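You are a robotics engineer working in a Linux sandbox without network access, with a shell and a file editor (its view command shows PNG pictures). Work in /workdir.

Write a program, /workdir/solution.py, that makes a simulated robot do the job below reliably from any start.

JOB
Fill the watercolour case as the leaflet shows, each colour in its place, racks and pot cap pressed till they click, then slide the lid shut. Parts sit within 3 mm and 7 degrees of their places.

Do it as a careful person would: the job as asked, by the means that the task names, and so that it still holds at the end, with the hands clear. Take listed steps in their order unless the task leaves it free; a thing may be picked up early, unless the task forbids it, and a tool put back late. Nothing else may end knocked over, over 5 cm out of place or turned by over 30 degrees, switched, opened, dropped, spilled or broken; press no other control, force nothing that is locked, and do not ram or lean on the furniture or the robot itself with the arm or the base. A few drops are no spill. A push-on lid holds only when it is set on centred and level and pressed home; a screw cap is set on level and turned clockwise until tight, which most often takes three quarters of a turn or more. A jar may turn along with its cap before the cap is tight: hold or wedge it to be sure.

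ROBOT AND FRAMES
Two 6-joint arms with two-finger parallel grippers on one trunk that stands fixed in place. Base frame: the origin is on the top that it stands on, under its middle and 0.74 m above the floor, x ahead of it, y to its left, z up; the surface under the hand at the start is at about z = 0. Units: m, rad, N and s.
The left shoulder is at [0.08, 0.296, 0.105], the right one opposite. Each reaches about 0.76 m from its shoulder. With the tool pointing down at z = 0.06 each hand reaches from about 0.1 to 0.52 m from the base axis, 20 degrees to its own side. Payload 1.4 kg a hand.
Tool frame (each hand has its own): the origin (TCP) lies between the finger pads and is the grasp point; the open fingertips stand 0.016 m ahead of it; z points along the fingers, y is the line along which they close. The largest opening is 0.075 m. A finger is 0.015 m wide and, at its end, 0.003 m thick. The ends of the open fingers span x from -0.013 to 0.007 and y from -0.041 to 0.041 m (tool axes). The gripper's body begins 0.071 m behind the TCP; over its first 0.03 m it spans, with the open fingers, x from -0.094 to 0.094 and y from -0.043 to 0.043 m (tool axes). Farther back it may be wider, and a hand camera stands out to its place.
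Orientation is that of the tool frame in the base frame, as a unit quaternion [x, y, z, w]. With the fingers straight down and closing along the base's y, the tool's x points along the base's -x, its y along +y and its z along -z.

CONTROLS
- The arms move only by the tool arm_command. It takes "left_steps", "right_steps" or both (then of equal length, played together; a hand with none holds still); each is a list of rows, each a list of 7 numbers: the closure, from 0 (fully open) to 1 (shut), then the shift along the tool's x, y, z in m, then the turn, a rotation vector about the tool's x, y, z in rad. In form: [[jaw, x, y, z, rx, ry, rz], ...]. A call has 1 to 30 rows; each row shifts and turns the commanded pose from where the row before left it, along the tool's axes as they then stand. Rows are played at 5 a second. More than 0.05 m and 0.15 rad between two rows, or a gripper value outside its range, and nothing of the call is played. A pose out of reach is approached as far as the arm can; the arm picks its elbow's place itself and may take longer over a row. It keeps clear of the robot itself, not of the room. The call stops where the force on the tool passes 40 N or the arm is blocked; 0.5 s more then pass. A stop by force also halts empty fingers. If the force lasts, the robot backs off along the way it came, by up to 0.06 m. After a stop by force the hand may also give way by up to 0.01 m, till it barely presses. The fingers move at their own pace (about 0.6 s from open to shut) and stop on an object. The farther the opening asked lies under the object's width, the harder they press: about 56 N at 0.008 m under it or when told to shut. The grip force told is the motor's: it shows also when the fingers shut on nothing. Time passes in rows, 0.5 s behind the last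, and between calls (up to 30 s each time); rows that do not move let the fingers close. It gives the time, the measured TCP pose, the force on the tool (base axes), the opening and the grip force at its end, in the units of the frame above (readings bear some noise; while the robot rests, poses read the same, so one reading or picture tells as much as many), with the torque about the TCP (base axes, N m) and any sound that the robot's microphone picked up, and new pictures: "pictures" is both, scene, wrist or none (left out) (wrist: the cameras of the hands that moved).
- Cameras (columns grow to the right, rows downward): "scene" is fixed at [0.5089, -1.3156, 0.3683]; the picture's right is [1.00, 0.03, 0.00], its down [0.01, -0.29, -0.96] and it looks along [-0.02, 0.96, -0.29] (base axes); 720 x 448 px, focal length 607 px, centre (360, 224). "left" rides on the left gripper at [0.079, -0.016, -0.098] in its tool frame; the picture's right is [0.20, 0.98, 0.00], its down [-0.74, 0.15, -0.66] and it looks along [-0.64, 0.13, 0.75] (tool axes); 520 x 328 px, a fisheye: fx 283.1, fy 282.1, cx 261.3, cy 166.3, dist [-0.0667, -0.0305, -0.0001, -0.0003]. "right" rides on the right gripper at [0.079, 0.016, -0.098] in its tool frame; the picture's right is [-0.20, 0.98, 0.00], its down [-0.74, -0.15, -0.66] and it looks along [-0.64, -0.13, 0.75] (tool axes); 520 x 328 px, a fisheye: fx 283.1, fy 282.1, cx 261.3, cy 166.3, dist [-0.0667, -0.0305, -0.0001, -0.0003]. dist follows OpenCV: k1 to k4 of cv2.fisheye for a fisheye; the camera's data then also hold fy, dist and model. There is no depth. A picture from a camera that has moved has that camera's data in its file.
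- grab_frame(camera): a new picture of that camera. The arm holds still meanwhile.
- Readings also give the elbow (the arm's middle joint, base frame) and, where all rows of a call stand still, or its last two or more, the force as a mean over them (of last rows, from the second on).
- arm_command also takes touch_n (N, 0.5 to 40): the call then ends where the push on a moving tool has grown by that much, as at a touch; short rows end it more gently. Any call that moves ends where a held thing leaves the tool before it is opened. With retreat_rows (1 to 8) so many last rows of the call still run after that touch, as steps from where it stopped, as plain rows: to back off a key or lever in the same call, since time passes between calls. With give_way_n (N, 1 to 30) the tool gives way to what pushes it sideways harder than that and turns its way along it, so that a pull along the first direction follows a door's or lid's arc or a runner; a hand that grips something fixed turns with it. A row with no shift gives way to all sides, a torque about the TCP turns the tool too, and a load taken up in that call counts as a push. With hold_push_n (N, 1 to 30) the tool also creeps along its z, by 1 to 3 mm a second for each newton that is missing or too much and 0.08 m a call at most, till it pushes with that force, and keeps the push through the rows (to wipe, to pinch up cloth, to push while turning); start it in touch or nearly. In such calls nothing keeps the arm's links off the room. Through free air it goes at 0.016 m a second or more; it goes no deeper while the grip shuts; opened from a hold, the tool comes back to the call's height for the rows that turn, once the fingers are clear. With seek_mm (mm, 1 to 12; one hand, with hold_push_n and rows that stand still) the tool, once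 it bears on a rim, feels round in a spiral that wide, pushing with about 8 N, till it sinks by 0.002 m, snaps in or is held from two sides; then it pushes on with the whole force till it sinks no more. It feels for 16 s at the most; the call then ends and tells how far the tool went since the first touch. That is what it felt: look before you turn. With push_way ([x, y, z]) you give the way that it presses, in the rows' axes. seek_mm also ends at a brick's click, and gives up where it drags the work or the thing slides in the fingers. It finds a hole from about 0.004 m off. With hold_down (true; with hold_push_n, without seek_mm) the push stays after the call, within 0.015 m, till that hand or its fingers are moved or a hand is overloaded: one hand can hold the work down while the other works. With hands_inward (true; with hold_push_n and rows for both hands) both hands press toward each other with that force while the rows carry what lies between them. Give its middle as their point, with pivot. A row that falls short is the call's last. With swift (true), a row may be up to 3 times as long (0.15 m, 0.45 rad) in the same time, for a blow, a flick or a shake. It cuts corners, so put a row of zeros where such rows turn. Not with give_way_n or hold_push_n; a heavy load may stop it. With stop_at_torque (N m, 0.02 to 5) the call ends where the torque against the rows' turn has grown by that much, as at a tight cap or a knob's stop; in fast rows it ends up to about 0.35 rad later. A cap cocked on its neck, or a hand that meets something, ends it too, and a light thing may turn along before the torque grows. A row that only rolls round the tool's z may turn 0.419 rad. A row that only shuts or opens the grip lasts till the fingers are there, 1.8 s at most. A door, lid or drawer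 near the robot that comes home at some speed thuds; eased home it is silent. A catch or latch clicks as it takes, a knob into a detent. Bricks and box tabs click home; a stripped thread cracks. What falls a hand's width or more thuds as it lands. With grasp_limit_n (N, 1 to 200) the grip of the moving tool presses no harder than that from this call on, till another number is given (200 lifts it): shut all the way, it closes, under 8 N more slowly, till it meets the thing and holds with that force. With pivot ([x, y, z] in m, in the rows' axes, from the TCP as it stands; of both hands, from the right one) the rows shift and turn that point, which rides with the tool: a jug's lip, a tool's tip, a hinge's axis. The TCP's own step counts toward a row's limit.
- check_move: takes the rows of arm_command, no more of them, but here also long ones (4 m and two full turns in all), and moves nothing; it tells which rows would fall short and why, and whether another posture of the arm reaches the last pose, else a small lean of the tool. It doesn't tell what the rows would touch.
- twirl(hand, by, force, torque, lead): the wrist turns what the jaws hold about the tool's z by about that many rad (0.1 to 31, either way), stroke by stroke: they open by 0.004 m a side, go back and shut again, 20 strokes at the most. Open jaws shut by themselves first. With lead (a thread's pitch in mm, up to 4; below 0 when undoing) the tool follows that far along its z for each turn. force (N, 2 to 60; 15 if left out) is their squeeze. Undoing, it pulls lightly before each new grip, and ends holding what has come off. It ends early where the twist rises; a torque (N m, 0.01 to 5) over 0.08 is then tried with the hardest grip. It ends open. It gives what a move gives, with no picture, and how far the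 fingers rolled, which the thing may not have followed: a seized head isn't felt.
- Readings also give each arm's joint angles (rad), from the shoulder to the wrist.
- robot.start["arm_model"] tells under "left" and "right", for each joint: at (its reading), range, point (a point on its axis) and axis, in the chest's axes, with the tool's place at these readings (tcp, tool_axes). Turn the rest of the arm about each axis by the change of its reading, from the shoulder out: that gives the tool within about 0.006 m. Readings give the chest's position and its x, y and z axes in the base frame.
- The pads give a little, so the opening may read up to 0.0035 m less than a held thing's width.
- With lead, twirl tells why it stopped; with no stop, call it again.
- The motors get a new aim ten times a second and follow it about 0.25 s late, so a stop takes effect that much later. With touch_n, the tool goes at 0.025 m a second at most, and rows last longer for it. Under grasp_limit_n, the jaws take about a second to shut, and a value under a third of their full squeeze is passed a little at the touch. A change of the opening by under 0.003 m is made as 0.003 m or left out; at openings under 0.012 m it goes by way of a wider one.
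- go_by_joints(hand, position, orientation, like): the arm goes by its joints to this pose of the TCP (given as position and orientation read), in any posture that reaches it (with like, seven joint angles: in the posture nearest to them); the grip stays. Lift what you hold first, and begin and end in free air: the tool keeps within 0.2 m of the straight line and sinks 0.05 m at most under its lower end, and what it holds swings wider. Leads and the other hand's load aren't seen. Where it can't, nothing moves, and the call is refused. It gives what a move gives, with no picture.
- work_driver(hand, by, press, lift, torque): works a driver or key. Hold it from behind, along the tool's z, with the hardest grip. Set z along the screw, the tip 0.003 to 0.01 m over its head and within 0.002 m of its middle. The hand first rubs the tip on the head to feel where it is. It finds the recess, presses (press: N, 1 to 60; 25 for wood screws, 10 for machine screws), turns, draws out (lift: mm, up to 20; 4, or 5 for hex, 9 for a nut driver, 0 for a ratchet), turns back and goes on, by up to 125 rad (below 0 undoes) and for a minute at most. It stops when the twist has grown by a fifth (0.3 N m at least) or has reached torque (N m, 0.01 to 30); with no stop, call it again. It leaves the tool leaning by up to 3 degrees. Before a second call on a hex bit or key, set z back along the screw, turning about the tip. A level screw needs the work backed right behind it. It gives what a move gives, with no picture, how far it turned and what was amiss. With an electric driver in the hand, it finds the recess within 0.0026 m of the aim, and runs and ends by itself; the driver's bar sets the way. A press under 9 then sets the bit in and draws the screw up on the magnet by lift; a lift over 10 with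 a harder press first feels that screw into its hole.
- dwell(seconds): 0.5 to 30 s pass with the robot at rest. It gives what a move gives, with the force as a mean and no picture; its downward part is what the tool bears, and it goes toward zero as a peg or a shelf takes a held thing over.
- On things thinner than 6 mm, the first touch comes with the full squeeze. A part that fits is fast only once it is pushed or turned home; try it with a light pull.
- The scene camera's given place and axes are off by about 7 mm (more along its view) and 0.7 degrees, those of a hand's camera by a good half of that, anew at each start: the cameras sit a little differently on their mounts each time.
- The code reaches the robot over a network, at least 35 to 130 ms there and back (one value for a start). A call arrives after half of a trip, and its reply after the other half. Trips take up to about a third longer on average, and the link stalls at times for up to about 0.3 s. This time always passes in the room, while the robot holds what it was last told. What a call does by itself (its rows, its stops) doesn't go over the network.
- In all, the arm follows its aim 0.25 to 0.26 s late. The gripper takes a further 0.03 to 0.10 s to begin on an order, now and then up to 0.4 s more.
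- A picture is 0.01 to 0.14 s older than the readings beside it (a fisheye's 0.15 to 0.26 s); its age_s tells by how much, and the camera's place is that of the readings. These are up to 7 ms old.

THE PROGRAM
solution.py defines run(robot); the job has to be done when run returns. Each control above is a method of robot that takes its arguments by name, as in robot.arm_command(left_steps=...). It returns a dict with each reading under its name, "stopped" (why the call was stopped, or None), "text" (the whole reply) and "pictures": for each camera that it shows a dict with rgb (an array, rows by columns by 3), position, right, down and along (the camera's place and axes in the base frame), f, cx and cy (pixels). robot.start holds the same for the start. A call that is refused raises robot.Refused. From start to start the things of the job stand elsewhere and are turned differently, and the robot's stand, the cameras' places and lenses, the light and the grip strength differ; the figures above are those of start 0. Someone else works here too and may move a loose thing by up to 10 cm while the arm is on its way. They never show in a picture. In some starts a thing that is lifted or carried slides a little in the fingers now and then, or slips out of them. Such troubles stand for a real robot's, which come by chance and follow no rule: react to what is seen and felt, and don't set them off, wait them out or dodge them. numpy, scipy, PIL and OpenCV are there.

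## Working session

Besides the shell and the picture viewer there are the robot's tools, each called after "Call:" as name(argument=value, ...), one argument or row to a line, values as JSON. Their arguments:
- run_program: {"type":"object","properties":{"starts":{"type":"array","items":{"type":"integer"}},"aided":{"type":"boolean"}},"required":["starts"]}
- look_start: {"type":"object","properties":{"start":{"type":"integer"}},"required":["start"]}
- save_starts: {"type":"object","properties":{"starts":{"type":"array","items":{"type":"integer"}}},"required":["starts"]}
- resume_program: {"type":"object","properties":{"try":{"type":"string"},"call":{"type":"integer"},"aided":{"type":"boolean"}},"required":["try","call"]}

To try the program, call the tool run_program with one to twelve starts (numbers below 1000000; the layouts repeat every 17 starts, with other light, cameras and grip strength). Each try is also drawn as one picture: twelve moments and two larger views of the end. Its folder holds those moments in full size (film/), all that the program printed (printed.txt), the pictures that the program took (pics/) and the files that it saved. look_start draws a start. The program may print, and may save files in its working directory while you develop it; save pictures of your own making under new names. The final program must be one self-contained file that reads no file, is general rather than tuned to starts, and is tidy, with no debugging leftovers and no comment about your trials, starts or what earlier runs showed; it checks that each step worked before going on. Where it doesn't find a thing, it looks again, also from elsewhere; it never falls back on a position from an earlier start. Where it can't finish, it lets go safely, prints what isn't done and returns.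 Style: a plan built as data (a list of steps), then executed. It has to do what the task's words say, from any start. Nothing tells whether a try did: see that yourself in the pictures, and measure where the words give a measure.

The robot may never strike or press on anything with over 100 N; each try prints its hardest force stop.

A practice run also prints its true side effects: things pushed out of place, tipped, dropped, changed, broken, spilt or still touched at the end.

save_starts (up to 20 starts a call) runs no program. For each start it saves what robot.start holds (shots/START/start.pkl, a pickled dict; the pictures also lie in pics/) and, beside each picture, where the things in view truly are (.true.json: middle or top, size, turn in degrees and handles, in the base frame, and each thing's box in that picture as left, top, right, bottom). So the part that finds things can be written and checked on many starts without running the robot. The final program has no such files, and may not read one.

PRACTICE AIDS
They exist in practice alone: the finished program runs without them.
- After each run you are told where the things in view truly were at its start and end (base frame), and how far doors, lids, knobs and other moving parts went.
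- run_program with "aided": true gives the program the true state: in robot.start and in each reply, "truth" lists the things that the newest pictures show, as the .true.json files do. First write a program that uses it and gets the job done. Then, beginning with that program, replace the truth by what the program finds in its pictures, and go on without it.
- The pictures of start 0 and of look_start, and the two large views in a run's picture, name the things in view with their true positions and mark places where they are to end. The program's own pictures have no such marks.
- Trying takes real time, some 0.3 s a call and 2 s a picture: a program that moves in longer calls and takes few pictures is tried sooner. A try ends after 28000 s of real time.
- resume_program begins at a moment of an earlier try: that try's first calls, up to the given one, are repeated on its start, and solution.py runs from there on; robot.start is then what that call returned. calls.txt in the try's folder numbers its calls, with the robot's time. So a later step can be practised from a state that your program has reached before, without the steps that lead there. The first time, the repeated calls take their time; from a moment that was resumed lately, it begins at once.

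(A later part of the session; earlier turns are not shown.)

```bash
cd /workdir && cat src/i_find.py src/j_grasps.py vw.py dl.py dbg.py
```

```text
# ---------------------------------------------------------------- finding the parts

VIEW_NOISE = np.diag([0.001, 0.001, 0.0004, 0.004, 0.004, 0.01]) ** 2
PLAN_HEIGHTS = MM * np.array([11, 15.5, 22, 30])


def top_tone(view, kind, T):
    """The tone of the middle of a part's upper face, on the scale of the ground round it; None if hidden."""
    top = np.abs(T[2, :3]) > 0.7
    spots = np.c_[(*combinations(*([np.sign(T[2, k])] if top[k] else np.linspace(-0.55, 0.55, 5) for k in range(3))),)]
    middle = kind.middle - (0.02, 0, 0) * np.array(kind is BRUSH_KIND)
    face = view.project(apply(T, middle + spots * kind.half))
    ground = view.project(apply(T, middle) * (1, 1, 0) + ring(38, 0, ANY)[:, :3])
    face, ground = (sample(view.tone, pixels)[view.sees(pixels)] for pixels in (face, ground))
    return TABLE_TONE * np.median(face, 0) / np.median(ground.max(1)) if len(face) > 8 < len(ground) else None


def examine(kind, T, views, spread, reaches=(9, 6, 4, 2.5)):
    """A part as fitted near T in several views, scored by how well they bear it out."""
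    doubt, scores, weights, tones = np.diag(np.square(spread)), [], [], []
    for view in views:
        found = fit(view, kind.wire, T, doubt + VIEW_NOISE, reaches, paint_at(view, kind, T))
        share = found.count / len(kind.wire(apply(inv(T), view.eye), T[2, :3]))
        if share < 0.3:
            continue
        scores.append(found.score)
        weights.append(share ** 2 * (0.05 + worth(view, apply(T, kind.middle))))
        tones.append(top_tone(view, kind, found.T))
        if found.score > 0.3:
            T = nudge(T, doubt @ np.linalg.solve(doubt + VIEW_NOISE, between(T, found.T)))
            doubt = np.linalg.inv(np.linalg.inv(doubt) + np.linalg.solve(np.eye(6) + found.info @ VIEW_NOISE, found.info))
    tones = [tone for tone in tones if tone is not None]
    return Part(kind, T, np.dot(scores, weights) / (sum(weights) + 0.02), np.median(tones, 0) if tones else None)


def best_views(views, kind, T, count=3):
    corners = apply(T, np.vstack([kind.corners[:8], kind.middle]))
    worths = [worth(view, corners).mean() * view.sees(view.project(corners)).mean() ** 2 for view in views]
    return [views[k] for k in np.argsort(worths)[::-1][:count] if worths[k] > 0.15 * max(worths)]


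def resting_part(room, kind, T, views):
    """The part that lies at about the level pose T, flat or leaning on an edge."""
    guesses = [room.settled(kind, T, grow) for grow in (0.002, -0.002)]
    views, parts = best_views(views, kind, guesses[0]), []
    for guess in guesses[:1 + (norm(between(*guesses)[3:]) > 0.05)]:
        spread = (0.003, 0.003, 0.0003, 0.008, 0.008, min(0.1, 0.003 / kind.half.max()))
        if kind is LID_KIND or norm(between(T, guess)[3:]) > 0.03:
            spread = np.maximum(spread, (0, 0, 0.0015, 0.04, 0.04, 0))
        parts.append(examine(kind, guess, views, spread))
    return parts[-1] if parts[-1].score > parts[0].score + 0.04 else parts[0]


def merit(part):
    """A part's score, less for a wrong colour; this also names the paint of a pan."""
    if part.kind is LID_KIND:
        return part.score
    if part.tone is None:
        return part.score - 0.15
    tones = {None: TOP_TONES.get(part.kind.name)}
    if part.kind is PAN_KIND:
        tones = PAINTS if part.T[2, 2] > 0.7 else WHITE
    part.colour = min(tones, key=lambda name: unlike(part.tone, tones[name]))
    return part.score - 0.02 * max(0, unlike(part.tone, tones[part.colour]) - 4)


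def candidates(room, views, kind, rest, plan_at):
    """Level poses at which a part may lie one way up, the likeliest first."""
    if kind is BRUSH_KIND:
        def red(tone):
            return ramp(np.log(tone[..., 0] / tone[..., 1:].max(-1)), 0.12, 0.25) * ramp(tone[..., 1] / tone[..., 2], 1.12, 1.06)
        return [T @ rot_z(end) @ shift(-MM * (BRUSH_BUTT + BRUSH_NECK) / 2) @ rest
                for T, length, width in blobs(views, red, room.bench, 0.016, 0.002, 1) if length > 0.04 > 2 * width for end in HALF_TURN]
    wire = kind.wire(apply(inv(rest), 9 * UP), rest[2, :3])
    wire = np.c_[apply(rest, wire[:, :3]), wire[:, 3:6] @ rest[:3, :3].T]
    plan = plan_at(PLAN_HEIGHTS[np.abs(PLAN_HEIGHTS - np.median(wire[:, 2]) - MM * kind.propped).argmin()])
    standing = abs(rest[2, 2]) > 0.9
    return [level(T) @ rot_z(end) @ rest for T in plan.peaks(wire, 0 if kind.round and standing else np.pi)
            for end in HALF_TURN[:2 - standing]]


def find_parts(room, views, points):
    """Add to the room's parts those missing ones that the views show among the points."""
    plan_at = cache(lambda height: Mosaic(views, room.ground, points[:, :2].min(0), points[:, :2].max(0), height))

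    def vacant(part):
        return not any(part.overlaps(other) or part.colour and part.colour == other.colour
                       for other in room.parts if other.kind is not LID_KIND)

    for kind in KINDS:
        def missing():
            return kind.count - sum(part.kind is kind for part in room.parts)

        found = []
        for rest in kind.rests if missing() else ():
            places = [T for T in candidates(room, views, kind, rest, plan_at) if vacant(Part(kind, T))]
            found += [resting_part(room, kind, T, views) for T in places[:2 * missing() + 8]]
            for part in sorted(found, key=merit, reverse=True):
                least = 0.62 if part.T[2, 2] < 0.7 else 0.5 if rest is kind.rests[-1] else 0.57
                if missing() and merit(part) > least and vacant(part):
                    room.parts.append(part)
            if not missing():
                break


# ---------------------------------------------------------------- choosing grasps

HOVER, SPARE = 0.045, 0.014


@dataclass(eq=False)
class Grasp:
    T: np.ndarray       # the tool in the part's frame
    width: float
    cost: float
    final: bool         # whether the part can be fitted with it


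def swung(centre, lever, width, degrees, turn=np.eye(4), most=30):
    """Grasps that close along the y axis of turn and are swung about it from straight down; sizes in mm."""
    poses = turn @ rot_y(np.multiply(degrees, DEG)) @ DOWN
    poses[:, :3, 3] = MM * (centre - poses[:, :3, 2] * lever)
    return [Grasp(T @ pose(-PAD), MM * width, 0.0, abs(angle) <= most) for T, angle in zip(poses, degrees)]


ROUND_ABOUT, FROM_ABOVE = np.arange(-180, 180, 7.5), np.arange(-52.5, 53, 7.5)
GRASPS = {
    "pan": swung((0, 0, 7), (5, 9, 2), 30, ROUND_ABOUT) + swung((0, 0, 7), (5, 9, 2), 20, ROUND_ABOUT, rot_z(np.pi / 2), -1),
    "rack": swung((0, 0, 5), (0, 0, 2.5), 37, FROM_ABOVE),
    "well": swung((0, 0, 8.5), (0, 0, 2.5), 32, ROUND_ABOUT),
    "pot": swung((0, 0, 12), (0, 0, 4), 38, ROUND_ABOUT),
    "cap": swung((0, 0, 5), (0, 0, 1.5), 41, FROM_ABOVE),
    "brush": [grasp for end in HALF_TURN for grasp in swung((0, 0, 0), (0, 0, 0), 9, FROM_ABOVE, rot_z(end))],
    "lid": swung((0, 0, 12), (0, 0, 1), 14, FROM_ABOVE),
}


def hover(T, height=HOVER):
    """The pose that a tool pose is approached from."""
    return pose(height * unit(UP - T[..., :3, 2])) @ T


def grasp_costs(room, arm, part, T, boxes, spare):
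    """For each grasp of a part at T, how awkward it is (infinite: impossible) and which of its equal poses is best."""
    grasps = GRASPS[part.kind.name]
    widths = np.array([grasp.width for grasp in grasps])[:, None]
    tools = (T @ part.kind.symmetry) @ np.array([grasp.T for grasp in grasps])[:, None]
    q = inverse(arm.root, np.array([tools, hover(tools, HOVER / 3), hover(tools)]))
    slack = arm.slack(q).min(0)
    tilt = np.arccos(np.clip(-tools[..., 2, 2], -1, 1))
    costs = np.full(slack.shape, np.inf)
    for width in np.unique(widths):
        chosen = (slack > 0.02) & (tilt < 65 * DEG) & (widths == width)
        if chosen.any():
            gaps = room.clearance(arm, q[:, chosen], width + spare, None, boxes, planning=True)
            gaps = np.minimum(gaps[0] + 0.002, gaps[1:].min(0))
            costs[chosen] = np.where(gaps > 0.002, ramp(gaps, 0.006, 0.002), np.inf)
    costs += (tilt / (45 * DEG)) ** 2 + 0.6 * ramp(slack, 0.25, 0.02) + np.array([grasp.cost for grasp in grasps])[:, None]
    costs += 0.03 * np.nan_to_num(np.abs(q[0, ..., 5]) + 3 * np.abs(q[0, ..., 4]))
    return costs.min(1), costs.argmin(1)


def free_spots(room, part, arms):
    """A few places on even ground, clear of other things, that the arms reach with ease."""
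    points = bench_points(room) * (1, 1, 0)
    points = points[apply(inv(room.bench), points)[:, 0] > -0.5]
    points[:, 2] = room.ground(points)
    size = norm(part.kind.half[:2])
    rim = points[:, None] + ring(size / MM + 12, 0, ANY, count=16)[:, :3]
    balls = np.c_[points + 0.03 * UP, np.full(len(points), 0.001)][:, None]
    gaps = [room.high_gap(balls) - 0.03] + [norm(points[:, :2] - arm.root[:2]) - 0.1 for arm in room.arms]
    gaps += [box_distance(apply(inv(T), points)[:, :2], MM * np.array(low[:2]), MM * np.array(high[:2])) - 0.0005 * high[2]
             for T, low, high in room.boxes([part]) if high[2] != BOARD_HEIGHT]
    cramped = 3 * ramp(np.min(gaps, 0) - size, 0.04, 0.005) + 3 * (np.ptp(room.ground(rim), axis=1) > 0)
    reaches = [np.abs(norm(points[:, :2] - arm.root[:2]) - 0.33) for arm in arms]
    spots = []
    for reach in reaches * 2 + [np.max(reaches, 0)] * 2:
        costs = cramped + 8 * reach + norm(points - part.middle) + sum(2 * ramp(norm(points - spot), 0.15, 0.05) for spot in spots)
        if cramped[costs.argmin()] < 3:
            spots.append(points[costs.argmin()])
    return spots


@dataclass
class Move:
    arm: Arm
    grasp: Grasp
    start: np.ndarray       # of the part's equal poses at either end, those that the grasp goes with
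    end: np.ndarray
    last: bool              # whether it ends in the seat


def first_move(room, arms, part, seat, beneath=()):
    """The first of the easiest moves, with regrasps where needed, that take a part to a seat (None: upright anywhere)."""
    kind, grasps = part.kind, GRASPS[part.kind.name]

    def options(T, skip=(), spare=SPARE):
        boxes = room.boxes([part, *skip])
        return [T, *map(np.array, zip(*(grasp_costs(room, arm, part, T, boxes, spare) for arm in arms)))]

    def price(a, b):
        return 1.5 + (a[1] + b[1]).min()

    here, goals = options(part.T), []
    if seat is not None:
        goals = [options(seat, beneath, 0.006)]
        goals[0][1] = 2 * goals[0][1] + np.array([0 if grasp.final else np.inf for grasp in grasps])
    ways = [(price(here, goal), goal) for goal in goals]
    if np.isfinite(here[1]).any() and min([cost for cost, _ in ways], default=np.inf) > 3.5:
        yaws = [0] if kind.round else np.arange(0, (2 if kind is BRUSH_KIND else 1) * np.pi, np.pi / 4)
        places = [pose(spot) @ rot_z(yaw) for spot in free_spots(room, part, arms) for yaw in yaws]
        stands = [options(place @ kind.rests[0]) for place in places]
        onward = [min((price(stand, goal) for goal in goals), default=0) for stand in stands]
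        ways += [(price(here, stand) + cost, stand) for stand, cost in zip(stands, onward)]
        if not any(np.isfinite(cost) for cost, _ in ways):
            sides = [options(place @ rot_z(end) @ rest) for place in places for end in HALF_TURN for rest in kind.rests[1:2]]
            ways += [(price(here, side) + min(price(side, stand) + cost for stand, cost in zip(stands, onward)), side)
                     for side in stands + sides]
    cost, there = min(ways, key=lambda way: way[0], default=(np.inf, None))
    if not np.isfinite(cost):
        return None
    best = np.unravel_index((here[1] + there[1]).argmin(), here[1].shape)
    start, end = (T @ kind.symmetry[which[best]] for T, _, which in (here, there))
    move = Move(arms[best[0]], grasps[best[1]], start, end, any(there is goal for goal in goals))
    move.cost = cost
    return move
# vw.py RUN [-s scale] [-c cols] [-z half] [-n] calls... : logged views with overlays -> pics/a.png
from dbg import *
KN={k.name:k for k in KINDS}
def rundir(r): return r if '/' in str(r) else sorted(glob.glob('/workdir/runs/%s*'%r))[0]
def views_of(r):
    L=pickle.load(open(rundir(r)+'/log.pkl','rb'));out={}
    for e in L['views']:
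        v=View(dict(rgb=e['rgb'],f=e['focal'][0],fy=e['focal'][1],cx=e['centre'][0],cy=e['centre'][1],dist=e['dist'],position=e['T'][:3,3],right=e['T'][:3,0],down=e['T'][:3,1],along=e['T'][:3,2]))
        v.balance(e['gain']);v.blocked=np.unpackbits(e['blocked'])[:v.blocked.size].reshape(v.blocked.shape)>0;v.tool,v.gap,v.e=e['tool'],e['gap'],e;out[e['call']]=v
    return out,L['log']
def crop(im,v,p,half,sc):
    u,r=(v.project(p)*sc).astype(int);h=int(half*sc);u=np.clip(u,h,im.shape[1]-h);r=np.clip(r,min(h,im.shape[0]//2),im.shape[0]-min(h,im.shape[0]//2))
    return im[max(r-h,0):r+h,u-h:u+h]
if __name__=='__main__':
    import argparse
    ap=argparse.ArgumentParser();ap.add_argument('run');ap.add_argument('calls',nargs='*',type=int);ap.add_argument('-s',type=float,default=1);ap.add_argument('-c',type=int,default=2);ap.add_argument('-z',type=int,default=0);ap.add_argument('-n',action='store_true')
    a=ap.parse_intermixed_args();V,_=views_of(a.run);print(list(V));ims=[]
    for c in a.calls or V:
        v=V[c];im=canvas(v,a.s,.8)
        if not a.n:
            for k,T,col in v.e['parts']:
                if k!=v.e['held'] or norm(T[:3,3]-(v.tool@v.e['hold'])[:3,3])>.2: overlay(im,v,KN[k].wire,T,a.s)
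            if v.e['held']: overlay(im,v,KN[v.e['held']].wire,v.tool@v.e['hold'],a.s,(255,0,255))
            overlay(im,v,case_wire,v.e['case'],a.s,(0,255,255))
        if a.z: im=crop(im,v,apply(v.tool,(0,0,.016)),a.z,a.s).copy()
        cv2.putText(im,str(c),(4,16),0,.55,(0,255,255),2);ims.append(im)
    sheet(ims,a.c)
# load a checkpoint offline
from vw import *
import lib,types
def loadck(run,name):
    class U(pickle.Unpickler):
        def persistent_load(s,n): return None if n=='SPY' else getattr(lib,n)
    return U(open(rundir(run)+'/ck_%s.pkl'%name,'rb')).load()[1]
def mm(x): return '[%.1f %.1f %.1f | %.1f %.1f %.1f]'%(*(x[:3]/MM),*(x[3:]/DEG))
lib.note=lambda *a:print(*[mm(x) if isinstance(x,np.ndarray) and x.shape==(6,) else x for x in a])
from lib import *
import pickle,glob,sys,time
np.set_printoptions(precision=4,suppress=True,linewidth=170)
def canvas(v,sc=1,gam=0.7): return cv2.resize((255*(v.rgb[:,:,::-1]/255.)**gam).astype(np.uint8),None,fx=sc,fy=sc,interpolation=cv2.INTER_CUBIC if sc>=1 else cv2.INTER_AREA)
def overlay(im,v,wire_of,T,sc=1,col=(0,255,0)):
    w=wire_of(apply(inv(T),v.eye),T[2,:3]);P=apply(T,w[:,:3])
    for u,r in np.round((v.project(P)+.5)*sc-.5).astype(int):
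        if 0<=u<im.shape[1]-1 and 0<=r<im.shape[0]-1: im[r:r+(2 if sc>=2 else 1),u:u+(2 if sc>=2 else 1)]=col
    return im
def sheet(ims,cols,out='pics/a.png'):
    h=max(i.shape[0] for i in ims);w=max(i.shape[1] for i in ims)
    ims=[cv2.copyMakeBorder(i,0,h-i.shape[0],0,w-i.shape[1],0) for i in ims]
    while len(ims)%cols: ims.append(ims[0]*0)
    cv2.imwrite(out,np.vstack([np.hstack(ims[i:i+cols]) for i in range(0,len(ims),cols)]))
def fmt(T): return '(%.1f %.1f %.1f y%.1f t%.1f)'%(*(T[:3,3]*1000),yaw_of(T)/DEG,tilt_of(T)/DEG)

class Stub:
    def __init__(s,start): s.start=start
def dataset(path):
    D=pickle.load(open(path if '/' in str(path) else f'runs/009_start{path}/survey.pkl','rb'))
    arms={n:Arm(Stub(D['start']),n) for n in('left','right')};views=[];truth={}
    for e in D['log']:
        v=View(e['pic']);a=arms[e['arm']];v.arm,v.motor,v.way,v.gap=a,e['motor'],e['way'],e['gap'];a.locate(v)
        v.blocked=v.off_lens|v.cover([apply(v.tool,h) for h in finger_hulls(v.gap)],4);views.append(v)
        for t in e['truth'] or []: truth[(t['name'],*np.round(t['centre'],2))]=t
    for t in D['start'].get('truth',[]): truth[(t['name'],*np.round(t['centre'],2))]=t
    for a in arms.values():
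        vs=[v for v in views if v.arm is a]
        if vs:
            g=grey_gain(np.vstack([v.rgb for v in vs]),np.vstack([~v.blocked for v in vs]))
            for v in vs: v.balance(g)
    return D,arms,views,list(truth.values())
def bundle(groups,make,P,names,reaches=(5,3,3,2,2,2),prior=3.,start=2):
    """groups: dicts T0,T,spread,items=[(view,blocked,paint,extra)] sharing one pose. make(P,extra)->wire_of. Refines P[names] (mm)."""
    P=dict(P);n_=len(names)
    for it,reach in enumerate(reaches):
        H=np.eye(n_)/prior**2;g=np.zeros(n_);sq=[];sc=[];keep=[]
        for G in groups:
            T=G.setdefault('T',G['T0']);spread=G['spread']
            A=np.diag(1/np.square(spread)) if np.ndim(spread)==1 else np.linalg.inv(spread)
            a=-A@between(G['T0'],T);B=np.zeros((6,n_))
            for v,blocked,paint,extra in G['items']:
                e=apply(inv(T),v.eye);w=make(P,extra)(e,T[2,:3]);pts=apply(T,w[:,:3]);px=v.project(pts)
                bl=v.blocked if blocked is None else blocked
                sl=np.stack([v.project(pts+1e-5*k)-px for k in np.eye(3)],2)/1e-5
                t=unit(np.einsum('nij,nj->ni',sl,w[:,3:6]@T[:3,:3].T));n=t[:,::-1]*(1,-1);ac=np.einsum('ni,nij->nj',n,sl)
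                J=np.c_[ac,np.cross(pts-T[:3,3],ac)];K=[]
                for nm in names:
                    w2=make({**P,nm:P[nm]+1e-4},extra)(e,T[2,:3])
                    K.append((ac*(apply(T,w2[:,:3])-pts)).sum(1)/1e-4 if len(w2)==len(w) else 0*J[:,0])
                K=np.array(K).T;sees=v.sees(px,bl)
                if sees.sum()<4: continue
                o,s=edge_strength(v,px,n,w[:,6],reach+1,bl,paint);s=s*np.exp(-.5*(o/(reach/2.))**2);b=s.argmax(1);r=np.arange(len(b));W=s[r,b]*sees/.5**2;o=o[r,b]
                A=A+J.T@(J*W[:,None]);B+=J.T@(K*W[:,None]);a+=J.T@(W*o);H+=K.T@(K*W[:,None]);g+=K.T@(W*o);sq.append((W@o**2,W.sum()));sc.append(W.sum()*.25/sees.sum())
            H-=B.T@np.linalg.solve(A,B);g-=B.T@np.linalg.solve(A,a);keep.append((G,A,B,a))
        d=np.linalg.solve(H,g)*(it>=start)
        for nm,x in zip(names,d): P[nm]+=x
        for G,A,B,a in keep: G['T']=nudge(G['T'],np.linalg.solve(A,a-B@d))
    print('rms px %.2f score %.2f n %d'%(np.sqrt(np.sum(sq,0)[0]/np.sum(sq,0)[1]),np.mean(sc),len(sc)),' '.join('%s=%.2f(%.2f)'%(n,P[n],s) for n,s in zip(names,np.sqrt(np.diag(np.linalg.inv(H))))))
    return P
```

```bash
cd /workdir && python3 vw.py 017 100 102 106 110 116 122 128 112 -s 2 -z 110 -c 4
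```

```text
[77, 79, 81, 85, 89, 92, 100, 102, 106, 110, 112, 116, 118, 122, 124, 128, 130]
```

View /workdir/pics/a.png

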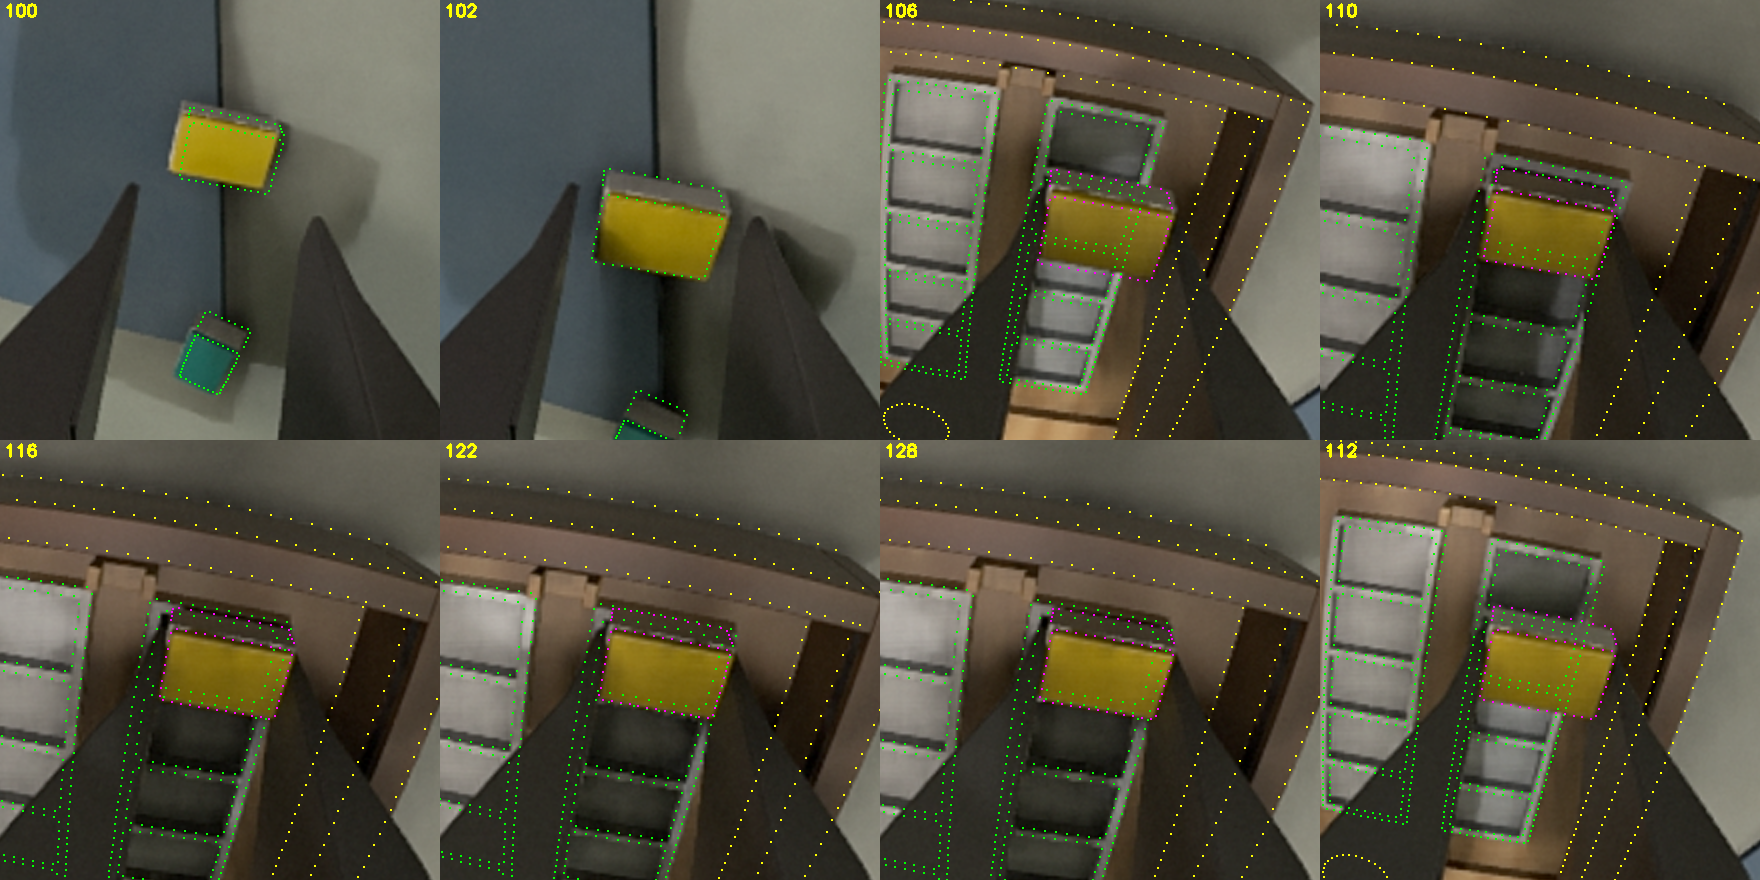

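```bash
cd /workdir && grep -l seek *.py old/*.py src/*.py; cat x6.py; grep -n "CHECKPOINT" runs/017_start9/notes.txt; python3 vw.py 017 110 116 122 128 -s 5 -z 50 -c 4 -n
```

```text
RESUME = ('014', 's1')
def experiment(w):
    global QUIET
    room = w.room; step = PLAN[1]
    part = [p for p in room.parts if p.kind is RACK_KIND and p.seat is None][0]
    move = first_move(room, w.hands, part, room.case.T @ step.T); arm = move.arm
    QUIET = True
    w.take(part, move)
    equal = inv(room.case.T @ step.T) @ move.end
    view = w.go(arm, hover(move.end @ inv(arm.hold)))
    w.spot_held(arm, view); case = w.spot_case(view); checkpoint(w, 'h')
    for k in (0, 3):
        way = entries(step)[k]; hold = arm.hold
        for T in way:
            arm.glide(case @ T @ equal @ inv(hold), pace=.008, still=2)
            view = room.look(arm); w.spot_held(arm, view); c = w.spot_case(view)
            QUIET = False
            note('want', between(step.T, T), 'got', between(step.T, inv(c) @ part.T @ inv(equal)), arm.force, 'slip', between(hold, arm.hold)[4] / DEG)
            QUIET = True
        arm.glide(hover(arm.tool), still=2)
        view = room.look(arm); w.spot_held(arm, view); case = w.spot_case(view)
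1:75 CHECKPOINT s1
22:98 CHECKPOINT s2
[77, 79, 81, 85, 89, 92, 100, 102, 106, 110, 112, 116, 118, 122, 124, 128, 130]
```

View /workdir/pics/a.png

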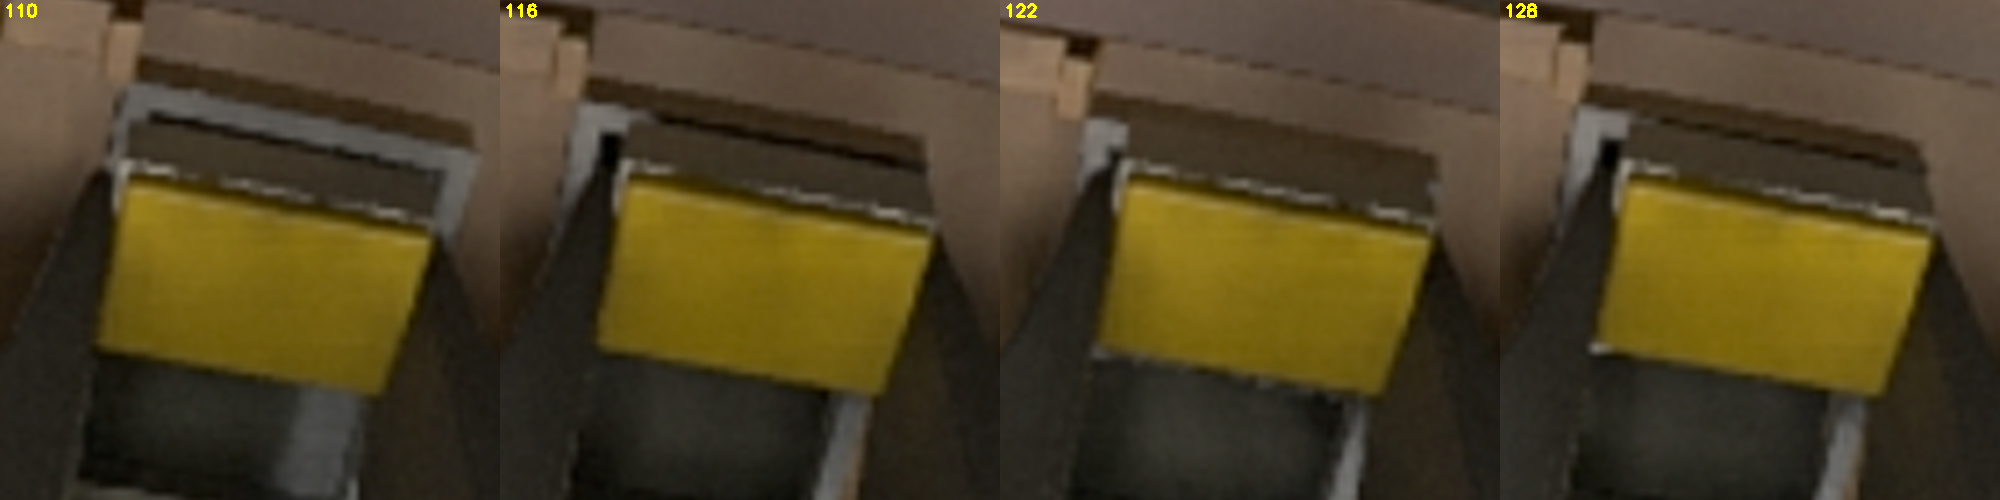

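```bash
cd /workdir && cat > t29.py <<'E'
from dl import *
V,log=views_of('017')
for c in (106,110,112,116,118,122,124,128,130):
    v=V[c];e=v.e
    hold=V[106].e['hold'];T=v.tool@hold;turn=both_parts(v.tool)
    for D in (IN_HAND_DOUBT,):
        hid=lambda points, eye: behind(*(apply(inv(e['case']), p) for p in (points, eye)), CASE_WALLS[:4])
        a=fit(v,pan_wire,T,turn@D@turn.T,(12,8,5,3,2),paint_at(v,PAN_KIND,T),hidden=hid)
        b=fit(v,pan_wire,T,turn@D@turn.T,(12,8,5,3,2),paint_at(v,PAN_KIND,T),hidden=hid,blocked=v.off_lens)
        print(c,'%.2f %d'%(a.score,a.count),mm(between(hold,inv(v.tool)@a.T)),'   %.2f %d'%(b.score,b.count),mm(between(hold,inv(v.tool)@b.T)))
print(inv(hold)[:3,3]/MM, hold)
E
python3 t29.py; python3 - <<'E'
import pickle,json
print(open('/workdir/shots/9/pics/000_left.true.json').read()[:900])
E
```

```text
106 0.74 39 [-0.6 1.3 1.0 | -0.3 -5.1 0.6]    0.65 62 [0.2 0.8 -0.1 | -1.4 -4.9 0.1]
110 0.81 39 [2.0 0.1 -1.6 | 0.0 -2.3 0.5]    0.79 62 [1.8 0.2 -1.2 | -0.0 -2.2 0.5]
112 0.79 38 [0.2 0.5 0.1 | -0.5 -4.8 -0.1]    0.76 62 [0.7 0.4 -0.6 | -0.7 -4.6 0.0]
116 0.74 39 [-0.4 0.4 0.4 | 0.1 -6.0 0.4]    0.82 62 [3.0 0.3 -1.1 | -0.7 9.1 -0.6]
118 0.80 39 [-1.1 0.2 1.6 | -0.5 -5.6 0.4]    0.75 62 [0.4 0.5 -0.4 | -0.9 -5.4 0.1]
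122 0.74 38 [6.2 -0.2 -5.7 | 0.2 1.8 0.5]    0.58 62 [4.5 -0.2 -2.9 | 0.6 2.4 0.9]
124 0.81 39 [-0.9 0.2 1.4 | -0.3 -5.4 0.2]    0.75 62 [0.3 0.5 -0.3 | -0.7 -5.2 -0.1]
128 0.84 35 [-1.5 0.4 3.5 | -0.0 5.4 0.6]    0.79 62 [2.5 0.4 -0.8 | -0.7 8.2 -0.6]
130 0.82 39 [-1.0 0.1 1.6 | -0.5 -5.4 0.3]    0.75 62 [0.3 0.5 -0.3 | -0.9 -5.2 0.1]
[ 1.848  -0.     21.1805] [[-0.9914  0.      0.1305 -0.0009]
 [ 0.      1.      0.      0.    ]
 [-0.1305  0.     -0.9914  0.0212]
 [ 0.      0.      0.      1.    ]]
{"time_s": 0.0, "things": [{"name": "watercolour case", "centre": [0.352, 0.247, 0.026], "size": [0.256, 0.15, 0.051], "yaw": 31.0, "tilt": 0, "foot_top_z": [0.0, 0.051], "box": [-13, 8, 96, 244]}, {"name": "paint pan", "centre": [0.197, 0.564, 0.012], "size": [0.02, 0.03, 0.014], "yaw": -104.0, "tilt": 21, "foot_top_z": [-0.001, 0.025], "box": [192, 60, 237, 111]}, {"name": "paint pan", "centre": [0.349, 0.553, 0.013], "size": [0.02, 0.03, 0.014], "yaw": 13.0, "tilt": 0, "foot_top_z": [0.006, 0.02], "box": [178, 208, 196, 230]}, {"name": "paint pan", "centre": [0.203, 0.408, 0.013], "size": [0.02, 0.03, 0.014], "yaw": 91.0, "tilt": 0, "foot_top_z": [0.006, 0.02], "box": [43, 41, 78, 87]}, {"name": "paint pan", "centre": [0.376, 0.617, 0.013], "size": [0.02, 0.03, 0.014], "yaw": -70.0, "tilt": 0, "foot_top_z": [0.006, 0.02], "box": [222, 235, 245, 260]}, {"name": "paint pan", "centre": [
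```

```bash
cd /workdir && cat >> dev.py <<'E'
def truth(name, near=None):
    """the true place of a thing in the case's frame (mm), from the latest reply that lists both"""
    L = [e[3]['truth'] for e in SPY.log if e[3].get('truth')]
    if not L: return None
    cases = [t for l in L for t in l if t['name'] == 'watercolour case']
    if not cases: return None
    C = flat(*cases[-1]['centre'][:2], cases[-1]['yaw'] * DEG)
    out = [(apply(inv(C), np.array(t['centre'])) / MM, wrap(t['yaw'] - cases[-1]['yaw'], 180), t['tilt']) for t in L[-1] if name in t['name']]
    if near is not None: out = sorted(out, key=lambda o: norm(o[0][:2] - np.array(near)[:2]))[:1]
    return ' '.join('T(%.1f %.1f %.1f y%d t%d)' % (*(o[0] - (0 if near is None else np.array(near))), o[1], o[2]) for o in out)
E
cat > x7.py <<'E'
RESUME = ('017', 's2')
def experiment(w):
    global QUIET
    room = w.room; step = PLAN[2]
    part = pick(w, 'pan', 'yellow')
    move = first_move(room, w.hands, part, room.case.T @ step.T, [p for p in room.parts if p.seat is not None]); arm = move.arm
    QUIET = True
    w.take(part, move)
    equal = inv(room.case.T @ step.T) @ move.end
    view = w.go(arm, hover(move.end @ inv(arm.hold)))
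    w.spot_held(arm, view); case = w.spot_case(view); checkpoint(w, 'h')
    hold = arm.hold
    QUIET = False
    note('rack', truth('rack'))
    near = np.array(step.seat) + (0, 0, 7)
    for dx, dy in ((0, 0), (2, 2), (-2.5, 1), (1, -3), (-3, -3)):
        T = step.T @ shift(dx * MM, dy * MM, 0.011)
        arm.glide(case @ shift(z=.015) @ T @ equal @ inv(hold), case @ T @ equal @ inv(hold), pace=.008, still=2)
        view = room.look(arm); note('before', dx, dy, between(case @ step.T @ equal, arm.tool @ hold), truth('pan', near))
        t0 = arm.reply['clock']
        r = w.robot.arm_command(**{arm.name + '_steps': [[1, 0, 0, 0, 0, 0, 0]] * 3}, hold_push_n=8, seek_mm=5, push_way=(-arm.tool[2, :3]).tolist())
        arm.read(r)
        view = room.look(arm); note('after %.1fs' % (r['clock'] - t0), between(case @ step.T @ equal, arm.tool @ hold), truth('pan', near), arm.force)
        up = 0.012 * arm.tool[2, :3]
        arm.read(w.robot.arm_command(**{arm.name + '_steps': [[1, *up, 0, 0, 0]] * 3}))
        arm.sync()
E
./build.sh dev.py x7.py
```

```text
(no output)
```

Call:
resume_program(
  try="017_start9",
  call=98,
  aided=true,
)

```text
start 9: the program ran to its end; ended at 296 s after 38 calls; force stops 0; side effects: paints yellow is still touched; picture: runs/018_start9/film.png
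truly, at the start (base frame, m): watercolour case middle [0.352, 0.247, 0.026], turned 31.0 degrees; paint pan middle [0.197, 0.564, 0.012], turned -104.0 degrees; paint pan middle [0.349, 0.553, 0.013], turned 13.0 degrees; paint pan middle [0.203, 0.408, 0.013], turned 91.0 degrees; paint pan middle [0.376, 0.617, 0.013], turned -70.0 degrees; paint pan middle [0.272, 0.468, 0.013], turned -49.0 degrees; paint pan middle [0.508, 0.417, 0.013], turned -50.0 degrees; paint pan middle [0.204, 0.655, 0.013], turned -19.0 degrees; paint pan middle [0.453, 0.657, 0.013], turned -177.0 degrees; paint pan middle [0.132, 0.432, 0.007], turned -85.0 degrees; paint pan middle [0.407, 0.492, 0.013], turned -74.0 degrees; mixing well middle [0.254, -0.013, 0.015], turned 78.0 degrees; mixing well middle [0.117, -0.051, 0.009], turned 151.0 degrees; rinsing pot middle [0.131, -0.177, 0.012], turned 52.0 degrees; travel brush middle [0.307, -0.071, 0.018], turned -90.0 degrees; sliding lid middle [0.433, -0.031, 0.025], turned 89.0 degrees
truly, at the end (base frame, m): watercolour case middle [0.352, 0.247, 0.026], turned 31.0 degrees; paint pan middle [0.257, 0.225, 0.046], turned -149.0 degrees; paint pan middle [0.349, 0.553, 0.013], turned 13.0 degrees; paint pan middle [0.203, 0.408, 0.013], turned 91.0 degrees; paint pan middle [0.376, 0.617, 0.013], turned -70.0 degrees; paint pan middle [0.272, 0.468, 0.013], turned -49.0 degrees; paint pan middle [0.508, 0.417, 0.013], turned -50.0 degrees; paint pan middle [0.204, 0.655, 0.013], turned -19.0 degrees; paint pan middle [0.453, 0.657, 0.013], turned -177.0 degrees; paint pan middle [0.132, 0.432, 0.007], turned -85.0 degrees; paint pan middle [0.407, 0.492, 0.013], turned -74.0 degrees; mixing well middle [0.254, -0.013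, 0.015], turned 78.0 degrees; mixing well middle [0.117, -0.051, 0.009], turned 151.0 degrees; rinsing pot middle [0.131, -0.177, 0.012], turned 52.0 degrees; travel brush middle [0.307, -0.071, 0.018], turned -90.0 degrees; sliding lid middle [0.433, -0.031, 0.025], turned 89.0 degrees
106 rack 
108 before 0 0 [0.0 1.6 11.0 | 0.1 0.0 -0.3] T(1.6 0.1 11.5 y-1 t4)
109   >> the left tool went since the first touch: [-0.0005, 0.0001, 0.0006]
110 after 17.7s [-0.3 1.9 7.8 | -2.0 -1.1 0.4] T(1.6 0.1 8.5 y-1 t5) [ 0.3 -1.2  5.4]
114 before 2 2 [0.5 2.6 10.4 | 0.1 0.2 -0.0] T(3.5 1.3 10.5 y-1 t4)
115   >> the left tool went since the first touch: [-0.0006, 0.0, 0.0006]
116 after 17.7s [0.4 3.9 7.6 | -1.1 -1.5 1.2] T(2.9 0.5 8.5 y0 t4) [ 1.9 -3.2  5.4]
120 before -2.5 1 [-2.1 0.1 10.0 | 0.1 -0.0 0.1] T(-0.7 0.3 9.5 y-1 t4)
121   >> the left tool went since the first touch: [-0.0004, -0.0001, 0.0007]
122 after 17.5s [-3.0 0.2 7.9 | -1.7 -1.7 1.2] T(-1.2 -0.6 8.5 y0 t5) [ 2.2 -1.3  6.5]
126 before 1 -3 [1.9 -1.1 10.0 | 0.1 0.4 0.4] T(2.3 -2.6 10.5 y0 t4)
127   >> the left tool went since the first touch: [-0.001, 0.0001, 0.0002]
128 after 17.5s [1.3 0.8 7.2 | -0.3 -0.9 1.0] T(2.3 -2.6 8.5 y0 t4) [ 1.1 -2.2  5.2]
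132 before -3 -3 [0.2 -3.0 10.0 | 0.2 -0.0 0.2] T(-0.5 -3.3 10.5 y-1 t4)
133   >> the left tool went since the first touch: [-0.0009, 0.0006, -0.0002]
134 after 17.5s [-0.5 -2.1 6.8 | -2.3 0.9 0.9] T(-1.4 -2.8 7.5 y0 t7) [-0.1 -2.2  4.2]
```

```bash
cd /workdir && cat > x8.py <<'E'
RESUME = ('018', 'h')
def way_of(step, angle, tilt, stations):
    kind = step.kind
    side = np.array([np.cos(angle), np.sin(angle), 0])
    corner = kind.half * (side if kind.round else np.round(side))
    drop = np.cross(UP, corner / kind.half ** 2) * tilt
    across = np.cross(UP, side)
    return np.array([step.T @ pose(corner + MM * (a * side + b * across + (step.rim + z) * UP)) @ rot(lean * drop) @ pose(-corner) for a, b, z, lean in stations])
def experiment(w):
    global QUIET
    room = w.room; step = PLAN[2]; arm = w.busy; part = arm.held
    equal = min(PAN_KIND.symmetry, key=lambda S: norm(rotvec(inv(room.case.T @ step.T @ S) @ part.T)))
    hold = arm.hold; case = room.case.T
    near = np.array(step.seat) + (0, 0, 7)
    rnd = np.random.default_rng(1)
    S = dict(A=(0.0022, [(-4.5, 0, 12, 1), (-4.5, 0, 3, 1)], [(-4.5, 0, -7, 1), (7, 0, -8, 1), (0, 0, -8, 0)]),
             B=(0.0022, [(-4.5, 0, 12, 1), (-4.5, 0, 3, 1)], [(-4.5, 0, -7, 1), (5, 4, -8, 1), (5, -4, -8, 1), (5, 4, -8, 1), (0, 0, -8, 0)]))
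    for k in range(16):
        name = 'AB'[k % 2]; tilt, s1, s2 = S[name]
        angle = (3, 5, 1, 7)[k // 2 % 4] * np.pi / 4
        e = rnd.uniform(-1.5, 1.5, 3)
        C = case @ pose(MM * e)
        arm.glide(*(C @ way_of(step, angle, tilt, s1) @ equal @ inv(hold)), still=0)
        arm.glide(*(C @ way_of(step, angle, tilt, s2) @ equal @ inv(hold)), pace=.006, still=2)
        f = arm.force
        view = room.look(arm); note(name, int(angle / DEG), e, between(case @ step.T @ equal, arm.tool @ hold), truth('pan', near), f)
        arm.glide(shift(z=.02) @ arm.tool, still=0)
E
./build.sh dev.py x8.py
```

```text
(no output)
```

Call:
resume_program(
  try="018_start9",
  call=106,
  aided=true,
)

```text
start 9: the program ran to its end; ended at 359 s after 72 calls; force stops 0; side effects: paints yellow is still touched; picture: runs/019_start9/film.png
truly, at the start (base frame, m): watercolour case middle [0.352, 0.247, 0.026], turned 31.0 degrees; paint pan middle [0.197, 0.564, 0.012], turned -104.0 degrees; paint pan middle [0.349, 0.553, 0.013], turned 13.0 degrees; paint pan middle [0.203, 0.408, 0.013], turned 91.0 degrees; paint pan middle [0.376, 0.617, 0.013], turned -70.0 degrees; paint pan middle [0.272, 0.468, 0.013], turned -49.0 degrees; paint pan middle [0.508, 0.417, 0.013], turned -50.0 degrees; paint pan middle [0.204, 0.655, 0.013], turned -19.0 degrees; paint pan middle [0.453, 0.657, 0.013], turned -177.0 degrees; paint pan middle [0.132, 0.432, 0.007], turned -85.0 degrees; paint pan middle [0.407, 0.492, 0.013], turned -74.0 degrees; mixing well middle [0.254, -0.013, 0.015], turned 78.0 degrees; mixing well middle [0.117, -0.051, 0.009], turned 151.0 degrees; rinsing pot middle [0.131, -0.177, 0.012], turned 52.0 degrees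; travel brush middle [0.307, -0.071, 0.018], turned -90.0 degrees; sliding lid middle [0.433, -0.031, 0.025], turned 89.0 degrees
truly, at the end (base frame, m): watercolour case middle [0.352, 0.247, 0.026], turned 31.0 degrees; paint pan middle [0.262, 0.225, 0.043], turned -149.0 degrees; paint pan middle [0.349, 0.553, 0.013], turned 13.0 degrees; paint pan middle [0.203, 0.408, 0.013], turned 91.0 degrees; paint pan middle [0.376, 0.617, 0.013], turned -70.0 degrees; paint pan middle [0.272, 0.468, 0.013], turned -49.0 degrees; paint pan middle [0.508, 0.417, 0.013], turned -50.0 degrees; paint pan middle [0.204, 0.655, 0.013], turned -19.0 degrees; paint pan middle [0.453, 0.657, 0.013], turned -177.0 degrees; paint pan middle [0.132, 0.432, 0.007], turned -85.0 degrees; paint pan middle [0.407, 0.492, 0.013], turned -74.0 degrees; mixing well middle [0.254, -0.013, 0.015], turned 78.0 degrees; mixing well middle [0.117, -0.051, 0.009], turned 151.0 degrees; rinsing pot middle [0.131, -0.177, 0.012], turned 52.0 degrees; travel brush middle [0.307, -0.071, 0.018], turned -90.0 degrees; sliding lid middle [0.433, -0.031, 0.025], turned 89.0 degrees
109 A 135 [ 0.   1.4 -1.1] [1.3 1.6 7.9 | -0.4 -0.6 -0.0] T(2.9 0.5 8.5 y-1 t4) [-0.9  0.4  8.4]
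114 B 135 [ 1.3 -0.6 -0.2] [3.2 0.6 7.5 | -0.2 -0.5 -0.2] T(2.8 -1.8 8.5 y-1 t4) [-1.2  1.4  7.9]
118 A 225 [ 1.  -0.3  0.1] [-0.0 2.9 7.8 | 0.2 0.0 -0.3] T(1.7 2.4 8.5 y-1 t4) [-2.5  1.9  8. ]
123 B 225 [-1.4  0.8  0.1] [-2.7 1.7 7.6 | 0.2 -0.2 -0.2] T(-0.5 2.5 8.5 y-1 t4) [-0.3  1.2 11.5]
127 A 45 [-0.5  0.9 -0.6] [0.7 -2.7 8.1 | -1.6 -0.4 0.5] T(0.0 -2.4 7.5 y0 t5) [2.  1.5 8. ]
132 B 45 [-0.1 -1.1 -0.3] [1.7 -4.7 8.1 | -1.4 -0.3 0.4] T(-0.7 -5.5 7.5 y0 t5) [3.  2.1 8.6]
136 A 315 [-0.9 -0.7  0.8] [-2.5 -0.7 8.7 | -0.4 0.5 0.4] T(-1.5 0.8 8.5 y0 t4) [1.8 1.4 7.6]
141 B 315 [-0.7 -0.   1.4] [-3.4 -1.0 8.9 | -0.2 0.7 0.2] T(-2.9 0.5 8.5 y-1 t5) [2.  0.8 6.4]
145 A 135 [1.4 0.7 0.1] [4.4 1.2 7.9 | -0.4 -0.4 0.1] T(5.0 -1.9 8.5 y-1 t4) [-1.8  0.4  7.5]
150 B 135 [-0.7 -1.   1.4] [0.6 -3.1 7.6 | -1.0 -0.0 -0.2] T(-0.5 -3.3 7.5 y-1 t5) [-2.1  1.   4.9]
154 A 225 [ 0.  -1.2  0.4] [4.3 2.3 7.5 | 0.4 -0.4 -0.0] T(5.5 -1.1 7.5 y-1 t3) [-1.6  1.6  9.9]
159 B 225 [0.8 0.3 1.3] [3.1 1.6 7.3 | 0.1 -0.4 0.0] T(2.4 -0.4 8.5 y-1 t4) [-2.1  1.5  8.9]
163 A 45 [-1.4  0.1 -0.1] [1.0 -3.4 8.0 | -1.6 -0.4 0.3] T(-0.5 -3.3 7.5 y0 t5) [1.8 1.1 7.4]
168 B 45 [-1.3  0.4  1.1] [0.5 -2.7 8.1 | -1.2 -0.3 0.3] T(-0.5 -3.3 7.5 y0 t5) [2.  2.3 7.1]
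172 A 315 [ 0.3 -0.7  1. ] [-2.0 1.2 8.5 | -0.3 0.7 0.2] T(-0.1 1.2 8.5 y-1 t5) [1.7 0.7 6.8]
177 B 315 [0.  0.  0.8] [-2.6 1.7 8.8 | -0.3 1.2 -0.0] T(-0.5 2.5 8.5 y-1 t5) [3.7 1.2 7.4]
```

```bash
cd /workdir && head -12 runs/018_start9/notes.txt; cat > t29.py <<'E'
from dl import *
V,log=views_of('018')
print(list(V))
ims=[]
for c in (102,106,108,114):
    if c not in V: continue
    v=V[c];e=v.e
    im=canvas(v,8,.7)
    T=v.tool@e['hold'] if e['held'] else [T for k,T,col in e['parts'] if col=='yellow'][0]
    overlay(im,v,pan_wire,T,8,(255,0,255))
    ims.append(crop(im,v,apply(T,(0,0,.008)),45,8))
sheet(ims,2)
E
python3 t29.py
```

```text
100 spot pan yellow score 0.67 [1.4 -2.6 1.7 | 0.9 0.9 -0.3]
102 spot pan yellow score 0.60 [-0.9 1.4 0.9 | 4.2 0.4 2.8]
102 miss [1.0 -0.6 -0.6 | 1.4 5.1 0.9]
103 gap 29.1 27.3
106 held score 0.71 n 36 [2.5 0.0 -3.7 | -0.1 -2.4 -0.5]
106 case score 0.91 n 271 [-1.4 -0.2 0.5 | -0.1 0.3 -0.1]
106 CHECKPOINT h
106 rack 
108 before 0 0 [0.0 1.6 11.0 | 0.1 0.0 -0.3] T(1.6 0.1 11.5 y-1 t4)
109   >> the left tool went since the first touch: [-0.0005, 0.0001, 0.0006]
110 after 17.7s [-0.3 1.9 7.8 | -2.0 -1.1 0.4] T(1.6 0.1 8.5 y-1 t5) [ 0.3 -1.2  5.4]
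114 before 2 2 [0.5 2.6 10.4 | 0.1 0.2 -0.0] T(3.5 1.3 10.5 y-1 t4)
[100, 102, 106, 108, 110, 114, 116, 120, 122, 126, 128, 132, 134]
```

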